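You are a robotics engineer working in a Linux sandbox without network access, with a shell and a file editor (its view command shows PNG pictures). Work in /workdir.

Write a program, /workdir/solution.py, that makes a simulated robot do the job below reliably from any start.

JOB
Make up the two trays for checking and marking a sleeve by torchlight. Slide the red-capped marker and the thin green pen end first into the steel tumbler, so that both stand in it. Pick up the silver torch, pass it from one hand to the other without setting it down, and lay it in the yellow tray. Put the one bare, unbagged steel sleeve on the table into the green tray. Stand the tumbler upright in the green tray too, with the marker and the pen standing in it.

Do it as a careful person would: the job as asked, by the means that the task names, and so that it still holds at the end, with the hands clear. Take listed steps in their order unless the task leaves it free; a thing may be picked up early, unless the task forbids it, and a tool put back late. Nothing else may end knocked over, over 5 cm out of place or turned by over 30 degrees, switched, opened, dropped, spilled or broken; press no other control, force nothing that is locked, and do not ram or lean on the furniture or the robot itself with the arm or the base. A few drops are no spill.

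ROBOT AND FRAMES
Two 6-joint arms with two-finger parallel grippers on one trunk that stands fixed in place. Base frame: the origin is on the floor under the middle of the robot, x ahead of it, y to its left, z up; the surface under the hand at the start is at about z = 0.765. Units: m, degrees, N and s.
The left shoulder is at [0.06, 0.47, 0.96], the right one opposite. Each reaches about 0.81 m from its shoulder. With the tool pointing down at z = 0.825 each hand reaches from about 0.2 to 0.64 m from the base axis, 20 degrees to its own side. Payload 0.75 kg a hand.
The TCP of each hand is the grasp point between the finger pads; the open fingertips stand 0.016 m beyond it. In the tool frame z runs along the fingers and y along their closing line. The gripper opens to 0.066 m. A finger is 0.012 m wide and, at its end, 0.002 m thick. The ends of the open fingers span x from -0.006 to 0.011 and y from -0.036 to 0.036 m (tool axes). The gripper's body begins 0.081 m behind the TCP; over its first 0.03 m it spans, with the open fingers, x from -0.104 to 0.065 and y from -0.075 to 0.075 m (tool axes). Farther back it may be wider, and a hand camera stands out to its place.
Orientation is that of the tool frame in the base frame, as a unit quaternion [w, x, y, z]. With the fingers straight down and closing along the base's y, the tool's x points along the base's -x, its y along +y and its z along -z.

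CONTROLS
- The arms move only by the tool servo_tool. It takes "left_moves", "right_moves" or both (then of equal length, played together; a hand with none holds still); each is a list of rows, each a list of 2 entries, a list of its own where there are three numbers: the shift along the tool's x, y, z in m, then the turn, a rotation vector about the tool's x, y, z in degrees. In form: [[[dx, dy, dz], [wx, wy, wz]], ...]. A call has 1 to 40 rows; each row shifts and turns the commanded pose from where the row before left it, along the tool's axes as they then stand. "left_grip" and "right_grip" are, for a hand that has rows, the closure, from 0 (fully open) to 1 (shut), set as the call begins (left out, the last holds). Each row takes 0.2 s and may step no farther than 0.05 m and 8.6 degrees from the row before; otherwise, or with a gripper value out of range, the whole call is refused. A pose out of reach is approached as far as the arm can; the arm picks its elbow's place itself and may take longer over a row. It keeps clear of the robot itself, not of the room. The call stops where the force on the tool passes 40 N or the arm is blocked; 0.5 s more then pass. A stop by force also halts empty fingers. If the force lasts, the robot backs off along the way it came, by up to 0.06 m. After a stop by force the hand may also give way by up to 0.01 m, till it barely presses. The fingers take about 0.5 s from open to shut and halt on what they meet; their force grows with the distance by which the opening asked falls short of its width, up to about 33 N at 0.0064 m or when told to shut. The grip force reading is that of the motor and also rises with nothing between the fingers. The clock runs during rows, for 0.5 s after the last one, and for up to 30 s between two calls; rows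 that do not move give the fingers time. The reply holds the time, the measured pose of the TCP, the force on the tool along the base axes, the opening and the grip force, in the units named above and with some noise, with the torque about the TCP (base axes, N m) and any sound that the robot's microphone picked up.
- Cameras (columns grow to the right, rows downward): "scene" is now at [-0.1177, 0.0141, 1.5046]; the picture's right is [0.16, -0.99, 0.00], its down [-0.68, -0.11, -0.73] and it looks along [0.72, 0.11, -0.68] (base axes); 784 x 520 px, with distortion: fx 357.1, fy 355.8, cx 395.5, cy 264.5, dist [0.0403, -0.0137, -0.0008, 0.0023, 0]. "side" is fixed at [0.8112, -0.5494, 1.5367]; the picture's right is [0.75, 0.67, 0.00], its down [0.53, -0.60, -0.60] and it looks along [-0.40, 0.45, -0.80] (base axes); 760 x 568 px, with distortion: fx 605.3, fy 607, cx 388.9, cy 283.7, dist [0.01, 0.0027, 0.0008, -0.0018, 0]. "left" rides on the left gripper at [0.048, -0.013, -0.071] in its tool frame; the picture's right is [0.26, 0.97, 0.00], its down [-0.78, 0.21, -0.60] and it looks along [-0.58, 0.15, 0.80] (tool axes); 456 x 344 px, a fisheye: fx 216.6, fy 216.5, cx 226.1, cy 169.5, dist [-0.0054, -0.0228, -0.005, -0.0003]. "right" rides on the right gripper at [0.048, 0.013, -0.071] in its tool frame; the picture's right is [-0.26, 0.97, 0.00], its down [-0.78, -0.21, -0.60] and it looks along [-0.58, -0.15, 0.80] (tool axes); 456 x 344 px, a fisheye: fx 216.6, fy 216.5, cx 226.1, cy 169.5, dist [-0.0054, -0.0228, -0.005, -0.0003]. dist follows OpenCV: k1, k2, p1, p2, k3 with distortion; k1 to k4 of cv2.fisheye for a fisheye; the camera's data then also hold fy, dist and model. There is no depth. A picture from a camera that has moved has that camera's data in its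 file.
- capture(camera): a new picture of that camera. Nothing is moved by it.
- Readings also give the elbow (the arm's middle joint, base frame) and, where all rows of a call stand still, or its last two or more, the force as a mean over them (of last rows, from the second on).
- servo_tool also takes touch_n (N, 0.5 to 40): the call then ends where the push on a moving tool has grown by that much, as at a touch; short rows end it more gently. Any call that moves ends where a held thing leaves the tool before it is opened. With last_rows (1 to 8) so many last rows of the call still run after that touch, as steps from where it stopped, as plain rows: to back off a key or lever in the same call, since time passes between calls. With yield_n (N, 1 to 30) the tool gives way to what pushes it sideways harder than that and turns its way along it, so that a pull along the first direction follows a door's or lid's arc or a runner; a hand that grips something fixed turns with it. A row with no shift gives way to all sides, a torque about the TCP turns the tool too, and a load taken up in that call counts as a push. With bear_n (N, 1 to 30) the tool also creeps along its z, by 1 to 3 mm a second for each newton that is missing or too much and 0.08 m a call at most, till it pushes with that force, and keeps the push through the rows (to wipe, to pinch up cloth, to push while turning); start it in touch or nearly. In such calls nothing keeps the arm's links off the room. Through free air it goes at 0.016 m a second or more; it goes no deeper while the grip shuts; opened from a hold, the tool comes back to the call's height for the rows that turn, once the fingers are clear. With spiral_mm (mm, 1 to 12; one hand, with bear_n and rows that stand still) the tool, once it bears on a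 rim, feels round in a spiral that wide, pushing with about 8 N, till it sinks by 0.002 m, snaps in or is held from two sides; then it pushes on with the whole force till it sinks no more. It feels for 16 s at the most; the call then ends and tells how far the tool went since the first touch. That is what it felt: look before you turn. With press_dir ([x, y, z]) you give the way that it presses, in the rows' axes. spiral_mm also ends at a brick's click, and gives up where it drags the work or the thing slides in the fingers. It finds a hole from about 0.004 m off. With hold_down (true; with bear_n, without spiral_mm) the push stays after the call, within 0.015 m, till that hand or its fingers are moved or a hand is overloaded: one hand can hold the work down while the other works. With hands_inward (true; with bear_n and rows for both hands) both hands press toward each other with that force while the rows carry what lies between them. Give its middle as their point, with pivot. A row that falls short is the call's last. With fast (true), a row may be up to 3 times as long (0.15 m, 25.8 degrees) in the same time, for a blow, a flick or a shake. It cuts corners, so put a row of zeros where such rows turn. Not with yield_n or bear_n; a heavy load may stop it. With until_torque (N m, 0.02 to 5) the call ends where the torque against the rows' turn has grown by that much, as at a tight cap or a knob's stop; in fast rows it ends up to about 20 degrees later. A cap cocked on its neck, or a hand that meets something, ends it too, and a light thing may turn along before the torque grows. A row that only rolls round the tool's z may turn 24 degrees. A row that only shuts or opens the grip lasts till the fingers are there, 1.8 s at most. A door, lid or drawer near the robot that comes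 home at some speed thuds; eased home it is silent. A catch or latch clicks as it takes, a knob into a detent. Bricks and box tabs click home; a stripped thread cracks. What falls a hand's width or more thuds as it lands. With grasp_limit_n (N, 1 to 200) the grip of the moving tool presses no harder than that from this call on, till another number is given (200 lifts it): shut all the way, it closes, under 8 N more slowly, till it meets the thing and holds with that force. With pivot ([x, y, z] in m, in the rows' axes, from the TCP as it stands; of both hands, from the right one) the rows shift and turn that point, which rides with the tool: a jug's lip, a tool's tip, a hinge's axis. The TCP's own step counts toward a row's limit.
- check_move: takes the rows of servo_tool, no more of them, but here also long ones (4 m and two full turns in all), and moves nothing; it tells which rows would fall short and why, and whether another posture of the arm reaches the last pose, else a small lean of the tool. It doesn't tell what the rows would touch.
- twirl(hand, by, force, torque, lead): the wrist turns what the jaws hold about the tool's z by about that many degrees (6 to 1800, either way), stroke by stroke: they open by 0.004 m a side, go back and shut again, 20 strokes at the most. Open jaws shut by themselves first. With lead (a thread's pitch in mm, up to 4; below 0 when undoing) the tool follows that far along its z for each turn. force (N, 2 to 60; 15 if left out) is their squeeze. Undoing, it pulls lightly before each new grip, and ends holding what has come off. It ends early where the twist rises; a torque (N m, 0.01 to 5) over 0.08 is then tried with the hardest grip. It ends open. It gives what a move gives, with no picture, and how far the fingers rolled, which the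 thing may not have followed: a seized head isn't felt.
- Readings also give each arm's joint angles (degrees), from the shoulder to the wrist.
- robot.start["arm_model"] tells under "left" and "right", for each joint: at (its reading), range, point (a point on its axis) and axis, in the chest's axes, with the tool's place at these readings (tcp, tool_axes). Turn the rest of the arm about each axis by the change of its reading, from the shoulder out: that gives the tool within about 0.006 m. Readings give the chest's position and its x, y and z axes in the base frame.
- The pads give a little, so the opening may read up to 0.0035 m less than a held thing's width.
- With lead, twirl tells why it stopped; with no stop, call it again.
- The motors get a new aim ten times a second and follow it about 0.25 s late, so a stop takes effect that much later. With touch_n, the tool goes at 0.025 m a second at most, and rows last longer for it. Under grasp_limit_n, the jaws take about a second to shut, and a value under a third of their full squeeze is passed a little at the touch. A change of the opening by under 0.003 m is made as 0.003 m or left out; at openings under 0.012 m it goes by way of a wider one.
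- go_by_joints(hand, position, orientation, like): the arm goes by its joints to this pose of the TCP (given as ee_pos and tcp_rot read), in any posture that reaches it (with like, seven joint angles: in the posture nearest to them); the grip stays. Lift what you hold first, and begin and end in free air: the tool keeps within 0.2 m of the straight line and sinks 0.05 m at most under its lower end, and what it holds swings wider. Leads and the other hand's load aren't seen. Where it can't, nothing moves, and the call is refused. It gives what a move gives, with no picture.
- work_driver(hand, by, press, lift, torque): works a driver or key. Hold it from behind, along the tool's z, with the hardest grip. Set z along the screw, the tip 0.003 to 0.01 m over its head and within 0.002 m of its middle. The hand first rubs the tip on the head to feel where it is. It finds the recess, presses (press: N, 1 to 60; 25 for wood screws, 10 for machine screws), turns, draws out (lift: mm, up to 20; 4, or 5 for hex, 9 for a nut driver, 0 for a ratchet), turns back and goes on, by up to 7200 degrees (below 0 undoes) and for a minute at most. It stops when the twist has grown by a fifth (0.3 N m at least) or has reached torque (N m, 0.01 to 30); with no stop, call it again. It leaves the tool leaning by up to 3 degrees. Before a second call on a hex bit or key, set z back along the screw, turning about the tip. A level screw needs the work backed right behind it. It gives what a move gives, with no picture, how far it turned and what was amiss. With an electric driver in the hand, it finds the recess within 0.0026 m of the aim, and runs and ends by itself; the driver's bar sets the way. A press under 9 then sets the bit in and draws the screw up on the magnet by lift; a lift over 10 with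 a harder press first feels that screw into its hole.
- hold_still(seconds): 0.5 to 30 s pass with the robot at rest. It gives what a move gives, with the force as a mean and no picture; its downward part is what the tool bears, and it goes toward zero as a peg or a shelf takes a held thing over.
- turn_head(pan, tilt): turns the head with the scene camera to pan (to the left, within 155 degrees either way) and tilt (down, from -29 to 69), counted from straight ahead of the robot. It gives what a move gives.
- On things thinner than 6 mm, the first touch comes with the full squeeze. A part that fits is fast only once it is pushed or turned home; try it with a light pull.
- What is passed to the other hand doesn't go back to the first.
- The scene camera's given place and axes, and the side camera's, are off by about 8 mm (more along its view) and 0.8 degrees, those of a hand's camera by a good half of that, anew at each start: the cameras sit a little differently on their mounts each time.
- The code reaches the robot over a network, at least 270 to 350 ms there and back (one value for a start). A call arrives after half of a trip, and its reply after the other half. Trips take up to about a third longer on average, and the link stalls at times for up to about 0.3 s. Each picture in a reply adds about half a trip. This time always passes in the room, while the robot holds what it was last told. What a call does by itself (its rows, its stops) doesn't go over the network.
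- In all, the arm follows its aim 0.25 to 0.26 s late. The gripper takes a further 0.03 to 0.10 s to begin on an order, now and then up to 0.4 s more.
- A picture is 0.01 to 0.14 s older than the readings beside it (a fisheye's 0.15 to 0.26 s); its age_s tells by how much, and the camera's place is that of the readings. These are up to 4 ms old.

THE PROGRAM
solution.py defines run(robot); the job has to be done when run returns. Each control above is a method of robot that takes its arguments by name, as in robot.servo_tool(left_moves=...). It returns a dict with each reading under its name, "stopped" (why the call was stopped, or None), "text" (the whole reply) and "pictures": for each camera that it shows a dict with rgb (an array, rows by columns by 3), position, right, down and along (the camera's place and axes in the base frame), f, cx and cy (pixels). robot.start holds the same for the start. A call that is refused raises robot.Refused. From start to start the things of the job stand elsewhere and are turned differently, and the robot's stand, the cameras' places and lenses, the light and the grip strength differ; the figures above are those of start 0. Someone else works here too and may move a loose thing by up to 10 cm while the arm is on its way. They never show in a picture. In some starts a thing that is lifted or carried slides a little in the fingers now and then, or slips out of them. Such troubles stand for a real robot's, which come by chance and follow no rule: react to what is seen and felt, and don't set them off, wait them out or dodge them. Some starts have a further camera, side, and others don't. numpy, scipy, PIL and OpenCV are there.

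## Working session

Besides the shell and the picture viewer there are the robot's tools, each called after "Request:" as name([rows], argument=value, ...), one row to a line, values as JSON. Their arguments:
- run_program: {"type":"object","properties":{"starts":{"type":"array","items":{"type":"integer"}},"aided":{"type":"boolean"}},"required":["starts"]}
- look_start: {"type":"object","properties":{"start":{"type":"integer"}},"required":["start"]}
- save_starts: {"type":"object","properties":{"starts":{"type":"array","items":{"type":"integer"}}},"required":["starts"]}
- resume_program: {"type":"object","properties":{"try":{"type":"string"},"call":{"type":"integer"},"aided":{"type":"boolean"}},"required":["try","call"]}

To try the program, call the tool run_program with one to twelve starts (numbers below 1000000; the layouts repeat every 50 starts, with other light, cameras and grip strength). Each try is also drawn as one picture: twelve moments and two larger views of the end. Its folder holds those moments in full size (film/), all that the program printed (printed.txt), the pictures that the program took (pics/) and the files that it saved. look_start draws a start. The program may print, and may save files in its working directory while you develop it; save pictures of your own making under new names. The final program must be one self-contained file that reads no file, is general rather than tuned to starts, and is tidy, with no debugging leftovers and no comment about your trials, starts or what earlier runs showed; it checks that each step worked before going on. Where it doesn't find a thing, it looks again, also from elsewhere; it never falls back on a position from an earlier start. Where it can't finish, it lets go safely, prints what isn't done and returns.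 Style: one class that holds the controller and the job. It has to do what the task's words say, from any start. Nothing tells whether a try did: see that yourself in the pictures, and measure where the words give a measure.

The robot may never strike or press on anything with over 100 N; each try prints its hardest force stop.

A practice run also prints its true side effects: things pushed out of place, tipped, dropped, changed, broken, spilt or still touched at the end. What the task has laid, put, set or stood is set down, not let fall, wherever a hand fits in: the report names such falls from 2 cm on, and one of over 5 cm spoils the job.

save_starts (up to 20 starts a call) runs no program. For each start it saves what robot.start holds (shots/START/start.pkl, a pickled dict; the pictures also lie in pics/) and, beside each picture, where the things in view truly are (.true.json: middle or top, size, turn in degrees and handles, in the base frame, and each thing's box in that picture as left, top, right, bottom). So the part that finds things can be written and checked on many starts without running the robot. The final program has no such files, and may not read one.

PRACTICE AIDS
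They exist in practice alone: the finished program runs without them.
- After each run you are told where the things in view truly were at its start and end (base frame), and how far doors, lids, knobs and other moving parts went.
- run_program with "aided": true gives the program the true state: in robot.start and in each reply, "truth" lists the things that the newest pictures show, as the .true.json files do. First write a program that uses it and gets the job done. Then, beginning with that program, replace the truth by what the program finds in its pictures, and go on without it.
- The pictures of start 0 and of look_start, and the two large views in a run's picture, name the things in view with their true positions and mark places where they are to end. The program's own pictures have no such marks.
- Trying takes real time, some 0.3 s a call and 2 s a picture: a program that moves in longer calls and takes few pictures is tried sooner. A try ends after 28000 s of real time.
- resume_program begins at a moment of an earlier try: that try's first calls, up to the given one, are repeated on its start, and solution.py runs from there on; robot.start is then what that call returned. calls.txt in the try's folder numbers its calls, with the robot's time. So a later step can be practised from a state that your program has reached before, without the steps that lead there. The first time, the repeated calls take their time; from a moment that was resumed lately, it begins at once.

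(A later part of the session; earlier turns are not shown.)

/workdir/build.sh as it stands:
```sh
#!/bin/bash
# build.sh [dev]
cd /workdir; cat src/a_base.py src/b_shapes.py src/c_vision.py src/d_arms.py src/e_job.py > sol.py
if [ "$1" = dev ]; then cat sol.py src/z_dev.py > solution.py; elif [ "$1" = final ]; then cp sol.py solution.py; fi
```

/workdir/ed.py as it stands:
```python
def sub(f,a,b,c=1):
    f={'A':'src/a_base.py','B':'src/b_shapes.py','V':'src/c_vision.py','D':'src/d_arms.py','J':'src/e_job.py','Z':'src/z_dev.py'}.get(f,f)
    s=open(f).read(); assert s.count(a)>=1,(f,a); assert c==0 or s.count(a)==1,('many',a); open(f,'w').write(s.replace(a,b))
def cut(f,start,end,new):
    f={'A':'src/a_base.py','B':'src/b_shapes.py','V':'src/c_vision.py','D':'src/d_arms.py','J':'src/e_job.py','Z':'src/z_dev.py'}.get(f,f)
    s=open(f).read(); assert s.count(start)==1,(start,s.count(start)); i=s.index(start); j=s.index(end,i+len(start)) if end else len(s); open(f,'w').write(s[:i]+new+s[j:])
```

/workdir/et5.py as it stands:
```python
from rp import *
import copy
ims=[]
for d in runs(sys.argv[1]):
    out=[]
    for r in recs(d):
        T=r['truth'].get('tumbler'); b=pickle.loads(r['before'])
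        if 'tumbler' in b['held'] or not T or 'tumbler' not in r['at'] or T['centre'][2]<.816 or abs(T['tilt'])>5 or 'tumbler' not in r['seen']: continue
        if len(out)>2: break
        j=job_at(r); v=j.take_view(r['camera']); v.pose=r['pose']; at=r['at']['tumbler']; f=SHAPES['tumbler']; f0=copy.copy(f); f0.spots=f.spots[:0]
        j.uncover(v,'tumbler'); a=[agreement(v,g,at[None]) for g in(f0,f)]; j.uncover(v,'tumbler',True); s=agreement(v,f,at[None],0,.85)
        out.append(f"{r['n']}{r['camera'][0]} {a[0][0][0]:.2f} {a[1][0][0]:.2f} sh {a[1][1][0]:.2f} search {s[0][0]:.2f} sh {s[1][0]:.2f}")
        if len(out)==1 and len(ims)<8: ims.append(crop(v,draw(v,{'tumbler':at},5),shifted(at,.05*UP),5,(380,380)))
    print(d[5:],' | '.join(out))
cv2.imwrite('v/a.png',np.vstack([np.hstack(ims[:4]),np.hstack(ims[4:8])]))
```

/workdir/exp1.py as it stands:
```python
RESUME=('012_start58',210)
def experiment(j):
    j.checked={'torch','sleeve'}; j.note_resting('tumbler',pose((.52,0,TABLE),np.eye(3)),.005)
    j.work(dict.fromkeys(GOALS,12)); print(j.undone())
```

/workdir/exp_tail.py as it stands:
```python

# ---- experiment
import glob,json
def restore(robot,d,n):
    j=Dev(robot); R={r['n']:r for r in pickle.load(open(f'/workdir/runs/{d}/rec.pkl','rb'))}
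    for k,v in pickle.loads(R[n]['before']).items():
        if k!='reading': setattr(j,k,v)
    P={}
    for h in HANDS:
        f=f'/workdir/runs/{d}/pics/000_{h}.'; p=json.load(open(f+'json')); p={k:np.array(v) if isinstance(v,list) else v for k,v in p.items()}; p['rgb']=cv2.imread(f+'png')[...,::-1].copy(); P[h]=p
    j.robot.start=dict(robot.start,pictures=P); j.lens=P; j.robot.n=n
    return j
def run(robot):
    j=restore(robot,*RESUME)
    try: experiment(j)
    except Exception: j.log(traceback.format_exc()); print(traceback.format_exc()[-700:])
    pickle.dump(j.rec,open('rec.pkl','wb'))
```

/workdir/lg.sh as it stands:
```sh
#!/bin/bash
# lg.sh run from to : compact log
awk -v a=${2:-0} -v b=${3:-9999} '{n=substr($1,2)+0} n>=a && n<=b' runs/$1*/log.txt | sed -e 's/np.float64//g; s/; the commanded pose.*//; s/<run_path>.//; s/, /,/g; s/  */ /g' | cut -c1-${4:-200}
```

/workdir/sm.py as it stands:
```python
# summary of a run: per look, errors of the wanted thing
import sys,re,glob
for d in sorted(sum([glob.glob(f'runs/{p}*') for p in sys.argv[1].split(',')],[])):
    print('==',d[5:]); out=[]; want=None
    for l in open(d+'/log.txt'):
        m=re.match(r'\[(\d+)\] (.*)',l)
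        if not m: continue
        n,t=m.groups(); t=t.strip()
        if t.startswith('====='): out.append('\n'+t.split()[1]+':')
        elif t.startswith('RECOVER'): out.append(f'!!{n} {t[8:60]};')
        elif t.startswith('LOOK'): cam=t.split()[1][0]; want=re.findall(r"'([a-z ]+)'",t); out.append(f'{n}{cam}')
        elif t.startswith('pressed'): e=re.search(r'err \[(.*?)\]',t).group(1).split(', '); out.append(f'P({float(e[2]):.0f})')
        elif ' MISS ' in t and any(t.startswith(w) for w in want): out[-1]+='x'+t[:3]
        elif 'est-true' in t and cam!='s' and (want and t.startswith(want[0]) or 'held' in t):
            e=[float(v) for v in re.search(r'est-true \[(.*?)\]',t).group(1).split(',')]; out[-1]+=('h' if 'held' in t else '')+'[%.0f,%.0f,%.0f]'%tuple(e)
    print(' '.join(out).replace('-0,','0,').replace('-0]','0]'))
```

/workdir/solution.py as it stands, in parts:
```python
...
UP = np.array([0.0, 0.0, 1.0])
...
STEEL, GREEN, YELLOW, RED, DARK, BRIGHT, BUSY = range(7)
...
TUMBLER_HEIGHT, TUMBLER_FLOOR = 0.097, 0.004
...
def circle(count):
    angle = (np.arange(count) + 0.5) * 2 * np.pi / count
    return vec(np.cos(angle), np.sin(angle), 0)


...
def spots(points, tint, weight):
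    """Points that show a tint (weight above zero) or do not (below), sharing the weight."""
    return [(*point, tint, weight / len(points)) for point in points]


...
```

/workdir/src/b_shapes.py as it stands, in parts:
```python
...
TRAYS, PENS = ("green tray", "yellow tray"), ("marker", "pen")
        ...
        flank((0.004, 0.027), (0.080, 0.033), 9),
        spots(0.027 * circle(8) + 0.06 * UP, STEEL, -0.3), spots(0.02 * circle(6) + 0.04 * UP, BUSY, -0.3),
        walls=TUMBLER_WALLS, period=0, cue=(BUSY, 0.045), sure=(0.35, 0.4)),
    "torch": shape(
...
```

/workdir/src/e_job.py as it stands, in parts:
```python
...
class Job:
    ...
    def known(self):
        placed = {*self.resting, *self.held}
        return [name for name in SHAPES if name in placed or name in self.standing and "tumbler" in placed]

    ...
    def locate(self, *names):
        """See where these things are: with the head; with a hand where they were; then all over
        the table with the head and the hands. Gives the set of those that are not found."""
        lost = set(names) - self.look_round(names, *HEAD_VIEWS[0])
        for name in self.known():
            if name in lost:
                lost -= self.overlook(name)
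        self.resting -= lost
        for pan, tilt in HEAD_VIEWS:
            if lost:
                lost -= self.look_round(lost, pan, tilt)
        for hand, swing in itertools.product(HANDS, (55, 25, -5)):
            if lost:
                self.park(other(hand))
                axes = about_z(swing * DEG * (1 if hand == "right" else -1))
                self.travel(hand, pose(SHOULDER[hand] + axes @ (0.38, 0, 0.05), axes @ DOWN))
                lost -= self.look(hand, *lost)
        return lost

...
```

View /workdir/v/a.png

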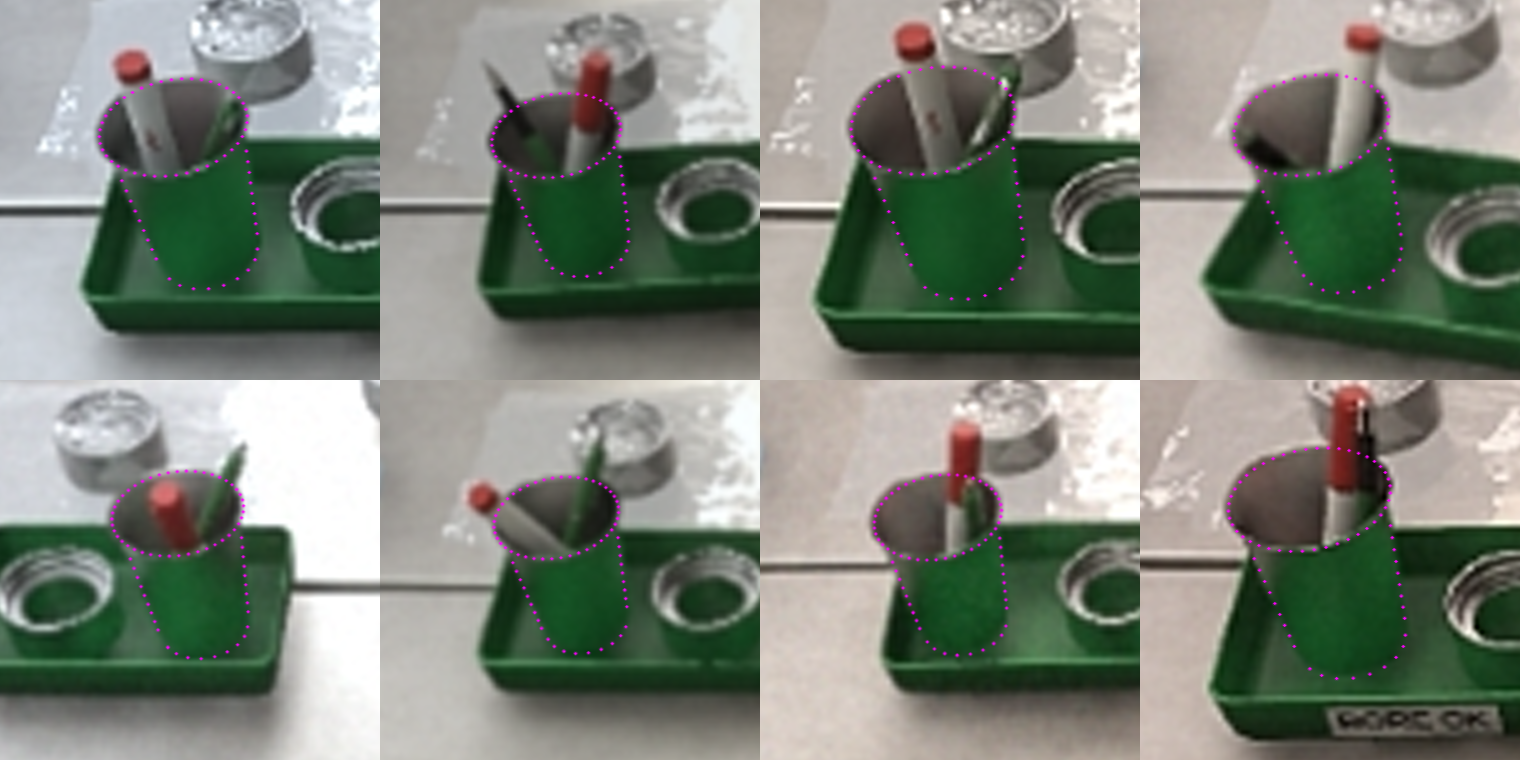

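```bash
cd /workdir && python3 - <<'EOF'
from ed import *
sub('B','''        spots(0.027 * circle(8) + 0.06 * UP, STEEL, -0.3), spots(0.02 * circle(6) + 0.04 * UP, BUSY, -0.3),
''','''        spots(0.026 * circle(10) + TUMBLER_HEIGHT * UP, STEEL, -0.15),
        spots(0.02 * circle(6) + 0.04 * UP, BUSY, -0.3),
''')
EOF
./build.sh; python3 et5.py 014,012_start51,012_start56 | cut -c1-150; python3 et4.py 012_start58,012_start59,014_start54; ./build.sh dev; cat exp_tail.py exp1.py >> solution.py
```

```text
012_start51 139s 0.63 0.61 sh 1.00 search 0.61 sh 1.00 | 140s 0.63 0.60 sh 1.00 search 0.60 sh 1.00
012_start56 188s 0.54 0.50 sh 1.00 search 0.50 sh 1.00 | 189s 0.55 0.51 sh 1.00 search 0.51 sh 1.00 | 190s 0.54 0.50 sh 1.00 search 0.44 sh 0.81
014_start54 
014_start57 176s 0.59 0.56 sh 1.00 search 0.56 sh 1.00 | 177s 0.59 0.56 sh 1.00 search 0.56 sh 1.00
014_start58 158s 0.57 0.55 sh 1.00 search 0.55 sh 1.00 | 159s 0.57 0.55 sh 1.00 search 0.55 sh 1.00 | 161l 0.52 0.47 sh 1.00 search 0.47 sh 1.00
014_start59 134s 0.63 0.59 sh 1.00 search 0.59 sh 1.00 | 135s 0.62 0.59 sh 1.00 search 0.59 sh 1.00 | 137l 0.59 0.55 sh 1.00 search 0.55 sh 1.00
014_start62 179s 0.55 0.53 sh 1.00 search 0.53 sh 1.00 | 180s 0.54 0.53 sh 1.00 search 0.53 sh 1.00
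014_start84 284s 0.60 0.57 sh 1.00 search 0.57 sh 1.00 | 285s 0.60 0.56 sh 1.00 search 0.56 sh 1.00
012_start58 4sF0 0.53 | 19r0 0.63 | 28s1 0.61 0.62 | 42r1 0.57 | 52s2 0.61 0.60 | 210sT1 0.21! 0.69
012_start59 4sF0 0.64 | 16r0 0.64 | 25s1 0.60 0.59 | 40r1 0.57 | 49s2 0.25! 0.58 | 51l2 0.22 | 137sT1 0.23! 0.60
014_start54 4sF0 0.47Traceback (most recent call last):
  File "/workdir/et5.py", line 15, in <module>
    cv2.imwrite('v/a.png',np.vstack([np.hstack(ims[:4]),np.hstack(ims[4:8])]))
                          ~~~~~~~~~^^^^^^^^^^^^^^^^^^^^^^^^^^^^^^^^^^^^^^^^^^
    return _nx.concatenate(arrs, 0, dtype=dtype, casting=casting)
           ~~~~~~~~~~~~~~~^^^^^^^^^^^^^^^^^^^^^^^^^^^^^^^^^^^^^^^
ValueError: all the input array dimensions except for the concatenation axis must match exactly, but along dimension 1, the array at index 0 has size 1520 and the array at index 1 has size 1140
```

Request:
resume_program(try="012_start58", call=210, aided=true)

```text
start 58: the program ran to its end; ended at 877 s after 96 calls; force stops 0; side effects: none; picture: runs/019_start58/film.png
truly, at the start (base frame, m): marker pen middle [0.405, -0.249, 0.774], turned -91.0 degrees; tumbler top [0.519, 0.002, 0.769], turned -158.0 degrees; pen middle [0.387, -0.129, 0.77], turned -20.0 degrees; torch middle [0.364, 0.163, 0.787], turned 41.0 degrees; yellow sample tray top [0.521, -0.278, 0.767], turned -75.0 degrees; bare steel sleeve middle [0.364, -0.025, 0.782], turned 159.0 degrees; green bore-ok tray top [0.543, 0.162, 0.767], turned 91.0 degrees; steel tumbler middle [0.519, 0.002, 0.814], turned -158.0 degrees; yellow sample tray middle [0.521, -0.278, 0.782], turned -75.0 degrees; green bore-ok tray middle [0.543, 0.162, 0.782], turned 91.0 degrees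; bagged steel sleeve middle [0.713, -0.239, 0.783], turned -172.0 degrees; bagged steel sleeve middle [0.713, -0.315, 0.783], turned 112.0 degrees; bagged steel sleeve middle [0.74, -0.165, 0.783], turned -70.0 degrees; bagged steel sleeve middle [0.703, -0.395, 0.783], turned 34.0 degrees
truly, at the end (base frame, m): marker pen middle [0.554, 0.19, 0.838], turned -102.0 degrees; tumbler top [0.547, 0.201, 0.773], turned -47.0 degrees; pen middle [0.537, 0.194, 0.836], turned 73.0 degrees; torch middle [0.526, -0.283, 0.786], turned 102.0 degrees; yellow sample tray top [0.521, -0.278, 0.767], turned -75.0 degrees; bare steel sleeve middle [0.546, 0.12, 0.786], turned -131.0 degrees; green bore-ok tray top [0.543, 0.162, 0.767], turned 91.0 degrees; steel tumbler middle [0.547, 0.201, 0.818], turned -47.0 degrees; lid middle [0.5, -0.77, 1.013], turned 90.0 degrees; green water bottle middle [0.5, -0.77, 0.891], turned 90.0 degrees; yellow sample tray middle [0.521, -0.278, 0.782], turned -75.0 degrees
['marker']
```

```bash
cd /workdir && python3 sm.py 019; ./lg.sh 019_start58 255 310 150 | grep -E "LOOK|marker|===" | head -40
```

```text
== 019_start58

marker: 211sxmar 212sxmar 214sxmar 216sxmar 218l 220l 222lxmar 225r 227r 229r 232s 234r[1,-4,0] 236r[-1,-4,0] P(-0) 241rh[-2,-4,0] P(0) 
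pen: 249s 251r[0,-2,1] 253r[0,-2,1] P(1) 260rh[-3,-2,2] P(1) 268s 270lxpen 272lxpen 274sxpen 276s 278s 280l[-3,-11,1] 
tumbler: 283s 285l[-1,1,0] 287l[-2,0,0] P(-1) 294lh[1,2,4] 296l[3,0,0]h[1,2,2] P(3) 306s
[260] LOOK right () d [1.4,-2.6,-1.4] e [0.3,-1.7,-2.0]
[268] LOOK scene ('pen','tumbler') d [-7.1,3.3,-8.8] e [-0.2,-1.5,-0.7]
[268] marker ok [] 8.23 est-true [-8.2,-1.6,-4.2] tilt 93
[270] LOOK left ('pen','pen') d [0.5,-1.0,3.9] e [1.0,-2.8,-0.9]
[270] marker MISS [] est-true [-8.0,-1.6,-4.2] tilt 93
[272] LOOK left ('pen','pen') d [2.7,-2.7,2.7] e [2.2,-2.9,0.0]
[272] marker MISS [] est-true [-8.1,-1.5,-4.2] tilt 93
[274] LOOK scene ('pen',) d [-8.0,3.1,-9.2] e [-0.1,-1.6,-0.8]
[274] marker ok [] 8.13 est-true [-8.2,-1.5,-4.2] tilt 93
[276] LOOK scene ('pen',) d [-10.0,1.8,-8.6] e [-0.5,-1.6,-0.9]
[276] marker ok [] 8.22 est-true [-8.2,-1.5,-4.2] tilt 93
[278] LOOK scene ('pen',) d [-10.9,3.8,-11.1] e [0.2,-1.5,-0.6]
[278] marker ok [] 8.74 est-true [-8.4,-1.6,-4.2] tilt 93
[280] LOOK left ('pen',) d [0.6,-3.4,-1.0] e [-0.5,-2.8,-0.9]
[280] marker ok [] 8.12 est-true [-7.9,-1.2,-4.2] tilt 93
[280] ===== tumbler 312 26 816.5
[283] LOOK scene ('tumbler','green tray') d [-10.3,4.8,-9.9] e [-0.1,-1.7,-0.9]
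[283] marker ok [] 7.9 est-true [-8.3,-1.2,-4.2] tilt 93
[285] LOOK left ('tumbler',) d [-1.2,-5.4,2.0] e [-0.7,-2.6,-0.5]
[285] marker ok [] 6.96 est-true [-7.4,2.2,-5.3] tilt 93
[287] LOOK left ('tumbler',) d [-1.1,-5.3,1.6] e [-0.6,-2.7,-0.7]
[287] marker ok [] 6.41 est-true [-8.0,-2.0,-5.7] tilt 93
[294] LOOK left () d [-1.2,-5.5,1.8] e [-0.6,-2.7,-1.0]
[294] marker ok [] 7.01 est-true [-7.0,9.4,1.5] tilt 89
[296] LOOK left ('green tray','tumbler') d [0.1,-4.6,2.3] e [-0.2,-2.7,-1.6]
[296] marker ok [] 2.08 est-true [10.0,-0.7,2.5] tilt 59
[306] LOOK scene ('tumbler','green tray') d [-9.1,5.5,-9.2] e [-0.2,-1.6,-0.9]
[306] marker ok [] 3.73 est-true [1.8,2.8,-2.7] tilt 69
```

```bash
cd /workdir && python3 - <<'EOF'
from ed import *
sub('J','''        for name in self.known():
            if name in lost:''','''        lost -= {*PENS} if self.tipped else set()
        for name in self.known():
            if name in lost:''')
sub('J','''the table with the head and the hands. Gives the set of those that are not found."""''','''the table with the head and the hands. Gives the set of those that are not found.
        While the tumbler lies tipped, pens are not sought: they may be in it."""''')
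EOF
./build.sh dev; python3 mock.py "[0,21]"
```

```text
0 Rmar 2 | Rpen 2 | Ltor 0 | Rtor 3 h45 | Lsle 4 h59 | Rtum>M 7 | Ltum 1 h55 |  q 11 2 tumbler
21 Rmar 2 | Rpen 3 | Ltor 0 | Rtor 3 h45 | Rsle>M 1 | Lsle 6 h59 | Rtum>M 9 | Ltum 3 h59 |  q 7 1 pen
```

Request:
run_program(starts=[64,65,66,67,68,69,70,72,73,74,75,76], aided=true)

```text
start 64: the program ran to its end; ended at 360 s after 146 calls; force stops 0; side effects: none; picture: runs/020_start64/film.png
truly, at the start (base frame, m): marker pen middle [0.438, -0.156, 0.774], turned -124.0 degrees; tumbler top [0.579, 0.012, 0.769], turned -41.0 degrees; pen middle [0.335, -0.187, 0.77], turned -96.0 degrees; torch middle [0.411, 0.2, 0.787], turned 61.0 degrees; yellow sample tray top [0.57, -0.2, 0.767], turned 90.0 degrees; bare steel sleeve middle [0.358, 0.046, 0.782], turned 33.0 degrees; green bore-ok tray top [0.56, 0.22, 0.767], turned 90.0 degrees; steel tumbler middle [0.579, 0.012, 0.814], turned -41.0 degrees; green bore-ok tray middle [0.56, 0.22, 0.782], turned 90.0 degrees; yellow sample tray middle [0.57, -0.2, 0.782], turned 90.0 degrees; bagged steel sleeve middle [0.715, 0.26, 0.785], turned 130.0 degrees; milky bag middle [0.716, 0.278, 0.767]; milky bag middle [0.719, 0.268, 0.766]; bagged steel sleeve middle [0.79, 0.066, 0.783], turned 47.0 degrees
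truly, at the end (base frame, m): marker pen middle [0.564, 0.28, 0.84], turned 78.0 degrees; tumbler top [0.562, 0.265, 0.773], turned 22.0 degrees; pen middle [0.55, 0.262, 0.836], turned -21.0 degrees; torch middle [0.578, -0.208, 0.787], turned 92.0 degrees; yellow sample tray top [0.57, -0.209, 0.767], turned 90.0 degrees; bare steel sleeve middle [0.563, 0.176, 0.786], turned -17.0 degrees; green bore-ok tray top [0.56, 0.22, 0.767], turned 90.0 degrees; steel tumbler middle [0.562, 0.265, 0.818], turned 22.0 degrees; green water bottle middle [0.5, -0.72, 0.891], turned 90.0 degrees
Done: both trays are made up.

start 65: the program ran to its end; ended at 371 s after 143 calls; force stops 0; side effects: none; picture: runs/020_start65/film.png
truly, at the start (base frame, m): marker pen middle [0.477, -0.143, 0.774], turned 81.0 degrees; tumbler top [0.582, 0.041, 0.769], turned -79.0 degrees; pen middle [0.336, -0.073, 0.77], turned 125.0 degrees; torch middle [0.387, 0.24, 0.787], turned -8.0 degrees; yellow sample tray top [0.57, -0.15, 0.767], turned 90.0 degrees; bare steel sleeve middle [0.374, 0.073, 0.782], turned 139.0 degrees; green bore-ok tray top [0.553, 0.216, 0.767], turned -89.0 degrees; steel tumbler middle [0.582, 0.041, 0.814], turned -79.0 degrees; green bore-ok tray middle [0.553, 0.216, 0.782], turned -89.0 degrees; yellow sample tray middle [0.57, -0.15, 0.782], turned 90.0 degrees
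truly, at the end (base frame, m): marker pen middle [0.564, 0.271, 0.84], turned -112.0 degrees; tumbler top [0.555, 0.254, 0.773], turned -94.0 degrees; pen middle [0.551, 0.242, 0.836], turned 108.0 degrees; torch middle [0.575, -0.159, 0.786], turned 86.0 degrees; yellow sample tray top [0.57, -0.157, 0.767], turned 90.0 degrees; bare steel sleeve middle [0.557, 0.176, 0.786], turned 87.0 degrees; green bore-ok tray top [0.553, 0.216, 0.767], turned -89.0 degrees; steel tumbler middle [0.555, 0.254, 0.818], turned -94.0 degrees; lid middle [0.5, -0.67, 1.013], turned 90.0 degrees; green water bottle middle [0.5, -0.67, 0.891], turned 90.0 degrees
Done: both trays are made up.

start 66: the program ran to its end; ended at 481 s after 184 calls; force stops 0; side effects: none; picture: runs/020_start66/film.png
truly, at the start (base frame, m): marker pen middle [0.402, -0.109, 0.774], turned -175.0 degrees; tumbler top [0.594, 0.021, 0.769], turned -117.0 degrees; pen middle [0.379, -0.212, 0.77], turned 97.0 degrees; torch middle [0.357, 0.137, 0.787], turned -144.0 degrees; yellow sample tray top [0.559, -0.229, 0.767], turned -88.0 degrees; bare steel sleeve middle [0.413, -0.025, 0.782], turned -46.0 degrees; green bore-ok tray top [0.56, 0.22, 0.767], turned 90.0 degrees; steel tumbler middle [0.594, 0.021, 0.814], turned -117.0 degrees; green bore-ok tray middle [0.56, 0.22, 0.782], turned 90.0 degrees; yellow sample tray middle [0.559, -0.229, 0.782], turned -88.0 degrees; bagged steel sleeve middle [0.715, 0.26, 0.785], turned 130.0 degrees; milky bag middle [0.716, 0.278, 0.767]; milky bag middle [0.719, 0.268, 0.766]
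truly, at the end (base frame, m): marker pen middle [0.547, 0.266, 0.84], turned 122.0 degrees; tumbler top [0.561, 0.26, 0.773], turned -135.0 degrees; pen middle [0.576, 0.257, 0.835], turned 131.0 degrees; torch middle [0.565, -0.239, 0.787], turned 96.0 degrees; yellow sample tray top [0.559, -0.238, 0.767], turned -88.0 degrees; bare steel sleeve middle [0.565, 0.179, 0.786], turned 11.0 degrees; green bore-ok tray top [0.56, 0.22, 0.767], turned 90.0 degrees; steel tumbler middle [0.561, 0.26, 0.818], turned -135.0 degrees; lid middle [0.5, -0.72, 1.013], turned 90.0 degrees; green water bottle middle [0.5, -0.72, 0.891], turned 90.0 degrees
Setback: the pen met something on its way down.
Setback: the pen met something on its way down.
Done: both trays are made up.

start 67: the program ran to its end; ended at 922 s after 315 calls; force stops 0; side effects: sample tray was pushed out of place; picture: runs/020_start67/film.png
truly, at the start (base frame, m): marker pen middle [0.422, -0.266, 0.774], turned -104.0 degrees; tumbler top [0.576, 0.059, 0.769], turned -108.0 degrees; pen middle [0.322, -0.18, 0.77], turned -72.0 degrees; torch middle [0.402, 0.212, 0.787], turned 78.0 degrees; yellow sample tray top [0.535, -0.178, 0.767], turned 83.0 degrees; bare steel sleeve middle [0.364, -0.01, 0.782], turned -36.0 degrees; green bore-ok tray top [0.55, 0.24, 0.767], turned 83.0 degrees; steel tumbler middle [0.576, 0.059, 0.814], turned -108.0 degrees; yellow sample tray middle [0.535, -0.178, 0.782], turned 83.0 degrees; green bore-ok tray middle [0.55, 0.24, 0.782], turned 83.0 degrees
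truly, at the end (base frame, m): marker pen middle [0.569, 0.267, 0.841], turned -70.0 degrees; tumbler top [0.557, 0.283, 0.773], turned -24.0 degrees; pen middle [0.568, 0.281, 0.835], turned 152.0 degrees; torch middle [0.546, -0.173, 0.847], turned 155.0 degrees; yellow sample tray top [0.629, -0.152, 0.767], turned 87.0 degrees; bare steel sleeve middle [0.548, 0.197, 0.786], turned -8.0 degrees; green bore-ok tray top [0.55, 0.24, 0.767], turned 83.0 degrees; steel tumbler middle [0.557, 0.283, 0.818], turned -24.0 degrees; green water bottle middle [0.5, -0.72, 0.891], turned 90.0 degrees
Setback: the right hand was stopped in row 14 (right hand): the held thing left the tool; the commanded pose is now the measured one.
Setback: the right hand finds no grasp of the torch.
Setback: the right hand finds no grasp of the torch.
Setback: neither hand can take the torch.
Setback: the right hand closed to 0.000 m on the torch.
Setback: the right hand closed to 0.000 m on the torch.
Setback: the right hand closed to 0.000 m on the torch.
Setback: the right hand closed to 0.000 m on the torch.
Setback: neither hand can take the pen.
Setback: neither hand can take the pen.
Setback: neither hand can take the pen.
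Setback: neither hand can take the pen.
Not done: the pen is not seen in the tumbler.
Not done: the torch is not seen in the yellow tray.

start 68: the program ran to its end; ended at 367 s after 147 calls; force stops 0; side effects: none; picture: runs/020_start68/film.png
truly, at the start (base frame, m): marker pen middle [0.46, -0.189, 0.774], turned -101.0 degrees; tumbler top [0.601, 0.035, 0.769], turned 13.0 degrees; pen middle [0.345, -0.098, 0.77], turned 60.0 degrees; torch middle [0.431, 0.198, 0.787], turned -111.0 degrees; yellow sample tray top [0.57, -0.2, 0.767], turned 90.0 degrees; bare steel sleeve middle [0.397, 0.033, 0.782], turned -27.0 degrees; green bore-ok tray top [0.56, 0.22, 0.767], turned 90.0 degrees; steel tumbler middle [0.601, 0.035, 0.814], turned 13.0 degrees; green bore-ok tray middle [0.56, 0.22, 0.782], turned 90.0 degrees; yellow sample tray middle [0.57, -0.2, 0.782], turned 90.0 degrees; bagged steel sleeve middle [0.715, 0.26, 0.785], turned 130.0 degrees
truly, at the end (base frame, m): marker pen middle [0.564, 0.254, 0.84], turned -62.0 degrees; tumbler top [0.564, 0.271, 0.773], turned -42.0 degrees; pen middle [0.57, 0.285, 0.836], turned 99.0 degrees; torch middle [0.573, -0.21, 0.786], turned 86.0 degrees; yellow sample tray top [0.57, -0.207, 0.767], turned 90.0 degrees; bare steel sleeve middle [0.563, 0.174, 0.786], turned 25.0 degrees; green bore-ok tray top [0.56, 0.22, 0.767], turned 90.0 degrees; steel tumbler middle [0.564, 0.271, 0.818], turned -42.0 degrees; green water bottle middle [0.5, -0.72, 0.891], turned 90.0 degrees
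Setback: the left hand does not see the tumbler and the green tray as it expects.
Done: both trays are made up.

start 69: the program ran to its end; ended at 336 s after 137 calls; force stops 0; side effects: none; picture: runs/020_start69/film.png
truly, at the start (base frame, m): marker pen middle [0.456, -0.135, 0.774], turned 97.0 degrees; tumbler top [0.544, -0.031, 0.769], turned 110.0 degrees; pen middle [0.403, -0.233, 0.77], turned -81.0 degrees; torch middle [0.438, 0.229, 0.787], turned 64.0 degrees; yellow sample tray top [0.62, -0.2, 0.767], turned 90.0 degrees; bare steel sleeve middle [0.41, 0.034, 0.782], turned 163.0 degrees; green bore-ok tray top [0.588, 0.174, 0.767], turned 103.0 degrees; steel tumbler middle [0.544, -0.031, 0.814], turned 110.0 degrees; yellow sample tray middle [0.62, -0.2, 0.782], turned 90.0 degrees; green bore-ok tray middle [0.588, 0.174, 0.782], turned 103.0 degrees
truly, at the end (base frame, m): marker pen middle [0.587, 0.119, 0.84], turned 58.0 degrees; tumbler top [0.6, 0.132, 0.773], turned 149.0 degrees; pen middle [0.62, 0.125, 0.842], turned 169.0 degrees; torch middle [0.643, -0.205, 0.787], turned 92.0 degrees; yellow sample tray top [0.619, -0.202, 0.767], turned 90.0 degrees; bare steel sleeve middle [0.585, 0.218, 0.786], turned -159.0 degrees; green bore-ok tray top [0.588, 0.174, 0.767], turned 103.0 degrees; steel tumbler middle [0.6, 0.132, 0.818], turned 149.0 degrees; lid middle [0.55, -0.72, 1.013], turned 90.0 degrees; green water bottle middle [0.55, -0.72, 0.891], turned 90.0 degrees
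Done: both trays are made up.

start 70: the program ran to its end; ended at 527 s after 212 calls; force stops 0; side effects: none; picture: runs/020_start70/film.png
truly, at the start (base frame, m): marker pen middle [0.396, -0.182, 0.774], turned 89.0 degrees; tumbler top [0.602, -0.015, 0.769], turned -155.0 degrees; pen middle [0.461, -0.207, 0.77], turned -112.0 degrees; torch middle [0.385, 0.225, 0.787], turned -56.0 degrees; yellow sample tray top [0.57, -0.2, 0.767], turned 90.0 degrees; bare steel sleeve middle [0.426, -0.002, 0.782], turned -173.0 degrees; green bore-ok tray top [0.56, 0.22, 0.767], turned 90.0 degrees; steel tumbler middle [0.602, -0.015, 0.814], turned -155.0 degrees; yellow sample tray middle [0.57, -0.2, 0.782], turned 90.0 degrees; green bore-ok tray middle [0.56, 0.22, 0.782], turned 90.0 degrees
truly, at the end (base frame, m): marker pen middle [0.558, 0.245, 0.841], turned -93.0 degrees; tumbler top [0.564, 0.261, 0.773], turned -34.0 degrees; pen middle [0.55, 0.257, 0.836], turned 65.0 degrees; torch middle [0.571, -0.21, 0.786], turned 87.0 degrees; yellow sample tray top [0.57, -0.208, 0.767], turned 90.0 degrees; bare steel sleeve middle [0.566, 0.177, 0.786], turned -124.0 degrees; green bore-ok tray top [0.56, 0.22, 0.767], turned 90.0 degrees; steel tumbler middle [0.564, 0.261, 0.818], turned -34.0 degrees; green water bottle middle [0.5, -0.72, 0.891], turned 90.0 degrees
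Setback: the pen met something on its way down.
Setback: the pen met something on its way down.
Done: both trays are made up.

start 72: the program ran to its end; ended at 466 s after 180 calls; force stops 0; side effects: none; picture: runs/020_start72/film.png
truly, at the start (base frame, m): marker pen middle [0.395, -0.073, 0.774], turned 168.0 degrees; tumbler top [0.568, 0.001, 0.769], turned -122.0 degrees; pen middle [0.359, -0.188, 0.77], turned -85.0 degrees; torch middle [0.384, 0.193, 0.787], turned 47.0 degrees; yellow sample tray top [0.571, -0.217, 0.767], turned 88.0 degrees; bare steel sleeve middle [0.335, 0.039, 0.782], turned -52.0 degrees; green bore-ok tray top [0.545, 0.233, 0.767], turned 83.0 degrees; steel tumbler middle [0.568, 0.001, 0.814], turned -122.0 degrees; yellow sample tray middle [0.571, -0.217, 0.782], turned 88.0 degrees; bagged steel sleeve middle [0.713, -0.189, 0.783], turned -172.0 degrees; bagged steel sleeve middle [0.713, -0.265, 0.783], turned 112.0 degrees; green bore-ok tray middle [0.545, 0.233, 0.782], turned 83.0 degrees; bagged steel sleeve middle [0.703, -0.345, 0.783], turned 34.0 degrees; bagged steel sleeve middle [0.74, -0.115, 0.783], turned -70.0 degrees
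truly, at the end (base frame, m): marker pen middle [0.559, 0.177, 0.841], turned -52.0 degrees; tumbler top [0.545, 0.191, 0.773], turned -50.0 degrees; pen middle [0.55, 0.2, 0.836], turned 42.0 degrees; torch middle [0.571, -0.225, 0.786], turned 85.0 degrees; yellow sample tray top [0.571, -0.226, 0.767], turned 88.0 degrees; bare steel sleeve middle [0.552, 0.275, 0.786], turned -25.0 degrees; green bore-ok tray top [0.545, 0.233, 0.767], turned 83.0 degrees; steel tumbler middle [0.545, 0.191, 0.818], turned -50.0 degrees; lid middle [0.5, -0.72, 1.013], turned 90.0 degrees; green water bottle middle [0.5, -0.72, 0.891], turned 90.0 degrees
Setback: the pen met something on its way down.
Setback: the pen met something on its way down.
Done: both trays are made up.

start 73: the program ran to its end; ended at 517 s after 216 calls; force stops 0; side effects: none; picture: runs/020_start73/film.png
truly, at the start (base frame, m): marker pen middle [0.325, -0.197, 0.774], turned -79.0 degrees; tumbler top [0.583, -0.041, 0.769], turned 175.0 degrees; pen middle [0.464, -0.172, 0.77], turned -80.0 degrees; torch middle [0.403, 0.207, 0.787], turned 46.0 degrees; yellow sample tray top [0.57, -0.2, 0.767], turned 90.0 degrees; bare steel sleeve middle [0.406, -0.013, 0.782], turned 68.0 degrees; green bore-ok tray top [0.56, 0.22, 0.767], turned 90.0 degrees; steel tumbler middle [0.583, -0.041, 0.814], turned 175.0 degrees; green bore-ok tray middle [0.56, 0.22, 0.782], turned 90.0 degrees; yellow sample tray middle [0.57, -0.2, 0.782], turned 90.0 degrees
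truly, at the end (base frame, m): marker pen middle [0.571, 0.273, 0.838], turned 21.0 degrees; tumbler top [0.564, 0.263, 0.773], turned -122.0 degrees; pen middle [0.576, 0.253, 0.836], turned 94.0 degrees; torch middle [0.57, -0.206, 0.785], turned 89.0 degrees; yellow sample tray top [0.57, -0.208, 0.767], turned 90.0 degrees; bare steel sleeve middle [0.564, 0.176, 0.786], turned 178.0 degrees; green bore-ok tray top [0.56, 0.22, 0.767], turned 90.0 degrees; steel tumbler middle [0.564, 0.263, 0.818], turned -122.0 degrees; green water bottle middle [0.5, -0.72, 0.891], turned 90.0 degrees
Setback: the right hand was stopped in row 8 (right hand): the held thing left the tool; the commanded pose is now the measured one.
Setback: the pen met something on its way down.
Setback: the left hand was stopped in row 7 (left hand): the held thing left the tool; the commanded pose is now the measured one.
Setback: the left hand was stopped in row 1 (left hand): the held thing left the tool; the commanded pose is now the measured one.
Done: both trays are made up.

start 74: the program ran to its end; ended at 670 s after 261 calls; force stops 0; side effects: none; picture: runs/020_start74/film.png
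truly, at the start (base frame, m): marker pen middle [0.507, -0.216, 0.774], turned 71.0 degrees; tumbler top [0.603, 0.03, 0.769], turned 98.0 degrees; pen middle [0.359, -0.24, 0.77], turned -88.0 degrees; torch middle [0.406, 0.191, 0.787], turned 115.0 degrees; yellow sample tray top [0.62, -0.2, 0.767], turned 90.0 degrees; bare steel sleeve middle [0.439, -0.022, 0.782], turned -68.0 degrees; green bore-ok tray top [0.599, 0.193, 0.767], turned -101.0 degrees; steel tumbler middle [0.603, 0.03, 0.814], turned 98.0 degrees; yellow sample tray middle [0.62, -0.2, 0.782], turned 90.0 degrees; green bore-ok tray middle [0.599, 0.193, 0.782], turned -101.0 degrees
truly, at the end (base frame, m): marker pen middle [0.602, 0.232, 0.84], turned 65.0 degrees; tumbler top [0.615, 0.239, 0.773], turned 169.0 degrees; pen middle [0.372, -0.002, 0.77], turned -120.0 degrees; torch middle [0.636, -0.21, 0.787], turned 95.0 degrees; yellow sample tray top [0.619, -0.206, 0.767], turned 89.0 degrees; bare steel sleeve middle [0.593, 0.151, 0.786], turned -43.0 degrees; green bore-ok tray top [0.599, 0.193, 0.767], turned -101.0 degrees; steel tumbler middle [0.615, 0.239, 0.818], turned 169.0 degrees; green water bottle middle [0.55, -0.72, 0.891], turned 90.0 degrees
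Setback: the pen met something on its way down.
Setback: the pen met something on its way down.
Setback: the pen met something on its way down.
Setback: the left hand does not see the pen and the tumbler as it expects.
Not done: the pen is not seen in the tumbler.

start 75: the program ran to its end; ended at 421 s after 169 calls; force stops 0; side effects: none; picture: runs/020_start75/film.png
truly, at the start (base frame, m): marker pen middle [0.465, 0.072, 0.774], turned 96.0 degrees; tumbler top [0.648, 0.148, 0.769], turned -58.0 degrees; pen middle [0.361, -0.001, 0.77], turned 83.0 degrees; torch middle [0.413, 0.298, 0.787], turned 50.0 degrees; yellow sample tray top [0.528, -0.119, 0.767], turned 101.0 degrees; bare steel sleeve middle [0.338, 0.132, 0.782], turned -37.0 degrees; green bore-ok tray top [0.56, 0.32, 0.767], turned 90.0 degrees; steel tumbler middle [0.648, 0.148, 0.814], turned -58.0 degrees; yellow sample tray middle [0.528, -0.119, 0.782], turned 101.0 degrees; green bore-ok tray middle [0.56, 0.32, 0.782], turned 90.0 degrees; bagged steel sleeve middle [0.713, -0.089, 0.783], turned -172.0 degrees; bagged steel sleeve middle [0.715, 0.36, 0.785], turned 130.0 degrees; bagged steel sleeve middle [0.713, -0.165, 0.783], turned 112.0 degrees; milky bag middle [0.716, 0.378, 0.767]; milky bag middle [0.719, 0.368, 0.766]; bagged steel sleeve middle [0.74, -0.015, 0.783], turned -70.0 degrees
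truly, at the end (base frame, m): marker pen middle [0.535, 0.344, 0.837], turned -125.0 degrees; tumbler top [0.542, 0.352, 0.773], turned -154.0 degrees; pen middle [0.56, 0.358, 0.838], turned 69.0 degrees; torch middle [0.538, -0.132, 0.785], turned 100.0 degrees; yellow sample tray top [0.542, -0.13, 0.767], turned 103.0 degrees; bare steel sleeve middle [0.561, 0.279, 0.786], turned 38.0 degrees; green bore-ok tray top [0.56, 0.32, 0.767], turned 90.0 degrees; steel tumbler middle [0.542, 0.352, 0.818], turned -154.0 degrees; lid middle [0.5, -0.62, 1.013], turned 90.0 degrees; green water bottle middle [0.5, -0.62, 0.891], turned 90.0 degrees; green bore-ok tray middle [0.56, 0.32, 0.782], turned 90.0 degrees
Setback: the pen met something on its way down.
Setback: the left hand closed to 0.011 m on the tumbler.
Done: both trays are made up.

start 76: the program ran to its end; ended at 367 s after 141 calls; force stops 0; side effects: none; picture: runs/020_start76/film.png
truly, at the start (base frame, m): marker pen middle [0.453, -0.207, 0.774], turned 68.0 degrees; tumbler top [0.58, 0.024, 0.769], turned -131.0 degrees; pen middle [0.33, -0.267, 0.77], turned -89.0 degrees; torch middle [0.323, 0.135, 0.787], turned 94.0 degrees; yellow sample tray top [0.57, -0.2, 0.767], turned 90.0 degrees; bare steel sleeve middle [0.381, -0.027, 0.782], turned 7.0 degrees; green bore-ok tray top [0.506, 0.204, 0.767], turned 174.0 degrees; steel tumbler middle [0.58, 0.024, 0.814], turned -131.0 degrees; yellow sample tray middle [0.57, -0.2, 0.782], turned 90.0 degrees; green bore-ok tray middle [0.506, 0.204, 0.782], turned 174.0 degrees
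truly, at the end (base frame, m): marker pen middle [0.459, 0.227, 0.84], turned -92.0 degrees; tumbler top [0.466, 0.214, 0.773], turned -32.0 degrees; pen middle [0.48, 0.214, 0.837], turned 135.0 degrees; torch middle [0.577, -0.207, 0.787], turned 93.0 degrees; yellow sample tray top [0.57, -0.204, 0.767], turned 90.0 degrees; bare steel sleeve middle [0.551, 0.199, 0.786], turned 105.0 degrees; green bore-ok tray top [0.506, 0.204, 0.767], turned 174.0 degrees; steel tumbler middle [0.466, 0.214, 0.818], turned -32.0 degrees; green water bottle middle [0.5, -0.72, 0.891], turned 90.0 degrees
Done: both trays are made up.
```

```bash
cd /workdir; for s in 66 74; do n=$(grep -m1 "RECOVER the pen met" runs/020_start$s/log.txt | sed 's/\[\([0-9]*\)\].*/\1/'); echo "== $s $n"; ./lg.sh 020_start$s $((n-9)) $n 210 | grep -vE "tray|torch|sleeve"; done
```

```text
== 66 48
[39] grip right 0 -> 0.0109 33.0 F [-0.8,-2.1,5.3]
[40] slide right [0.451,-0.302,0.833] err [-2.0,-0.7,-3.3] [-0.3,0.8,0.3] q [19.0,25.0,102.0,12.0,55.0,101.0] F [-2.3,-1.5,-10.4] w 0.0109 33.1
[41] LOOK right () d [7.2,-1.8,0.7] e [0.8,-3.4,-0.3]
[41] marker MISS [] est-true [16.2,5.0,-4.2] tilt 99
[41] pen ok [(0.66,0.57,1.5),(0.39,0.49,1.8)] est-true [5.8,-4.2,-0.5] tilt 2 held [47.1,-1.6,20.3] axis [0.977,-0.007,0.215]
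[42] travel right [0.5,0.005,0.999] err [2.3,-2.5,2.0] [0.2,-0.1,-0.4] q [44.0,35.0,59.0,14.0,49.0,-18.0] F [-19.8,-19.5,-6.1] w 0.0109 33.1
[43] LOOK right ('tumbler','pen') d [8.6,-1.6,6.4] e [2.2,-2.8,-0.5]
[43] marker ok [] 7.28 est-true [14.0,2.1,-3.7] tilt 99
[43] tumbler ok [(0.59,1.0,1.2)] est-true [13.6,-7.3,-0.5] tilt 0
[43] pen ok [(0.47,0.55,1.7),(0.36,0.5,2.0)] est-true [14.6,-7.3,-2.8] tilt 52 held [51.4,-1.7,22.2] axis [0.98,-0.005,0.2]
[44] travel right [0.618,-0.007,1.044] err [-0.2,0.2,-0.6] [-0.2,0.1,-0.4] q [34.0,43.0,59.0,97.0,27.0,-101.0] F [4.1,3.2,5.0] w 0.0109 32.8
[45] GONE? tumbler False 0.0 []
[46] slide right [0.617,-0.007,1.032] err [0.3,0.5,2.1] [-0.0,-0.4,0.2] q [34.0,44.0,60.0,102.0,28.0,-106.0] F [3.9,3.6,5.1] w 0.0109 33.7
[47] slide right [0.61,-0.005,0.894] err [2.1,2.1,24.8] [2.2,-0.8,-0.1] q [34.0,54.0,65.0,131.0,36.0,-138.0] F [-11.8,-9.5,15.3] w 0.0109 33.3
[48] pressed right [0.61,-0.005,0.894] err [1.8,2.9,24.9] [2.4,-0.8,0.0] q [34.0,55.0,65.0,131.0,36.0,-137.0] F [-7.9,-6.8,4.4] w 0.0109 33.1
[48] RECOVER the pen met something on its way down
== 74 44
[35] grip right 0 -> 0.011 33.1 F [4.0,5.8,10.4]
[36] slide right [0.364,-0.19,0.83] err [-1.7,-1.8,-4.4] [-0.1,0.5,-0.4] q [46.0,27.0,99.0,-8.0,61.0,-40.0] F [-2.7,-1.3,-8.9] w 0.011 33.6
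[37] LOOK right () d [2.0,-1.7,-1.1] e [0.1,0.0,0.7]
[37] marker MISS [] est-true [6.7,7.5,-1.4] tilt 105
[37] pen ok [(0.69,0.51,1.3),(0.59,0.53,1.5)] est-true [4.0,-1.4,-1.2] tilt 0 held [49.8,-1.7,19.7] axis [0.982,-0.013,0.187]
[38] travel right [0.522,-0.022,0.962] err [0.9,-0.4,-1.2] [-0.3,0.1,-0.3] q [52.0,38.0,61.0,-33.0,48.0,53.0] F [-13.9,-18.6,-1.0] w 0.011 32.9
[39] LOOK right ('tumbler','pen') d [3.8,-1.6,0.2] e [0.0,-0.5,0.9]
[39] marker ok [] 4.73 est-true [6.8,6.0,-1.4] tilt 105
[39] tumbler ok [(0.63,0.9,0.7)] est-true [2.8,-1.6,-0.5] tilt 0
[39] pen ok [(0.71,0.52,1.3),(0.61,0.52,1.3)] est-true [5.8,-2.6,0.3] tilt 52 held [49.8,-1.6,19.6] axis [0.982,-0.008,0.187]
[40] travel right [0.602,0.017,1.042] err [-1.4,1.2,-1.5] [0.2,0.3,0.3] q [52.0,48.0,52.0,-91.0,37.0,98.0] F [-16.8,-18.4,0.9] w 0.011 33.1
[41] GONE? tumbler False 0.0 []
[42] slide right [0.602,0.017,1.03] err [0.3,-0.0,1.4] [0.1,-0.0,0.1] q [52.0,49.0,52.0,-94.0,37.0,101.0] F [3.3,4.0,5.5] w 0.011 33.1
[43] slide right [0.597,0.02,0.892] err [1.2,4.4,24.0] [1.3,-1.9,0.1] q [52.0,60.0,55.0,-113.0,41.0,125.0] F [-10.8,-13.9,13.6] w 0.011 33.0
[44] pressed right [0.597,0.02,0.892] err [1.4,5.1,24.5] [1.2,-2.3,0.2] q [52.0,60.0,55.0,-114.0,42.0,125.0] F [-13.3,-15.6,5.0] w 0.011 32.6
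[44] RECOVER the pen met something on its way down
```

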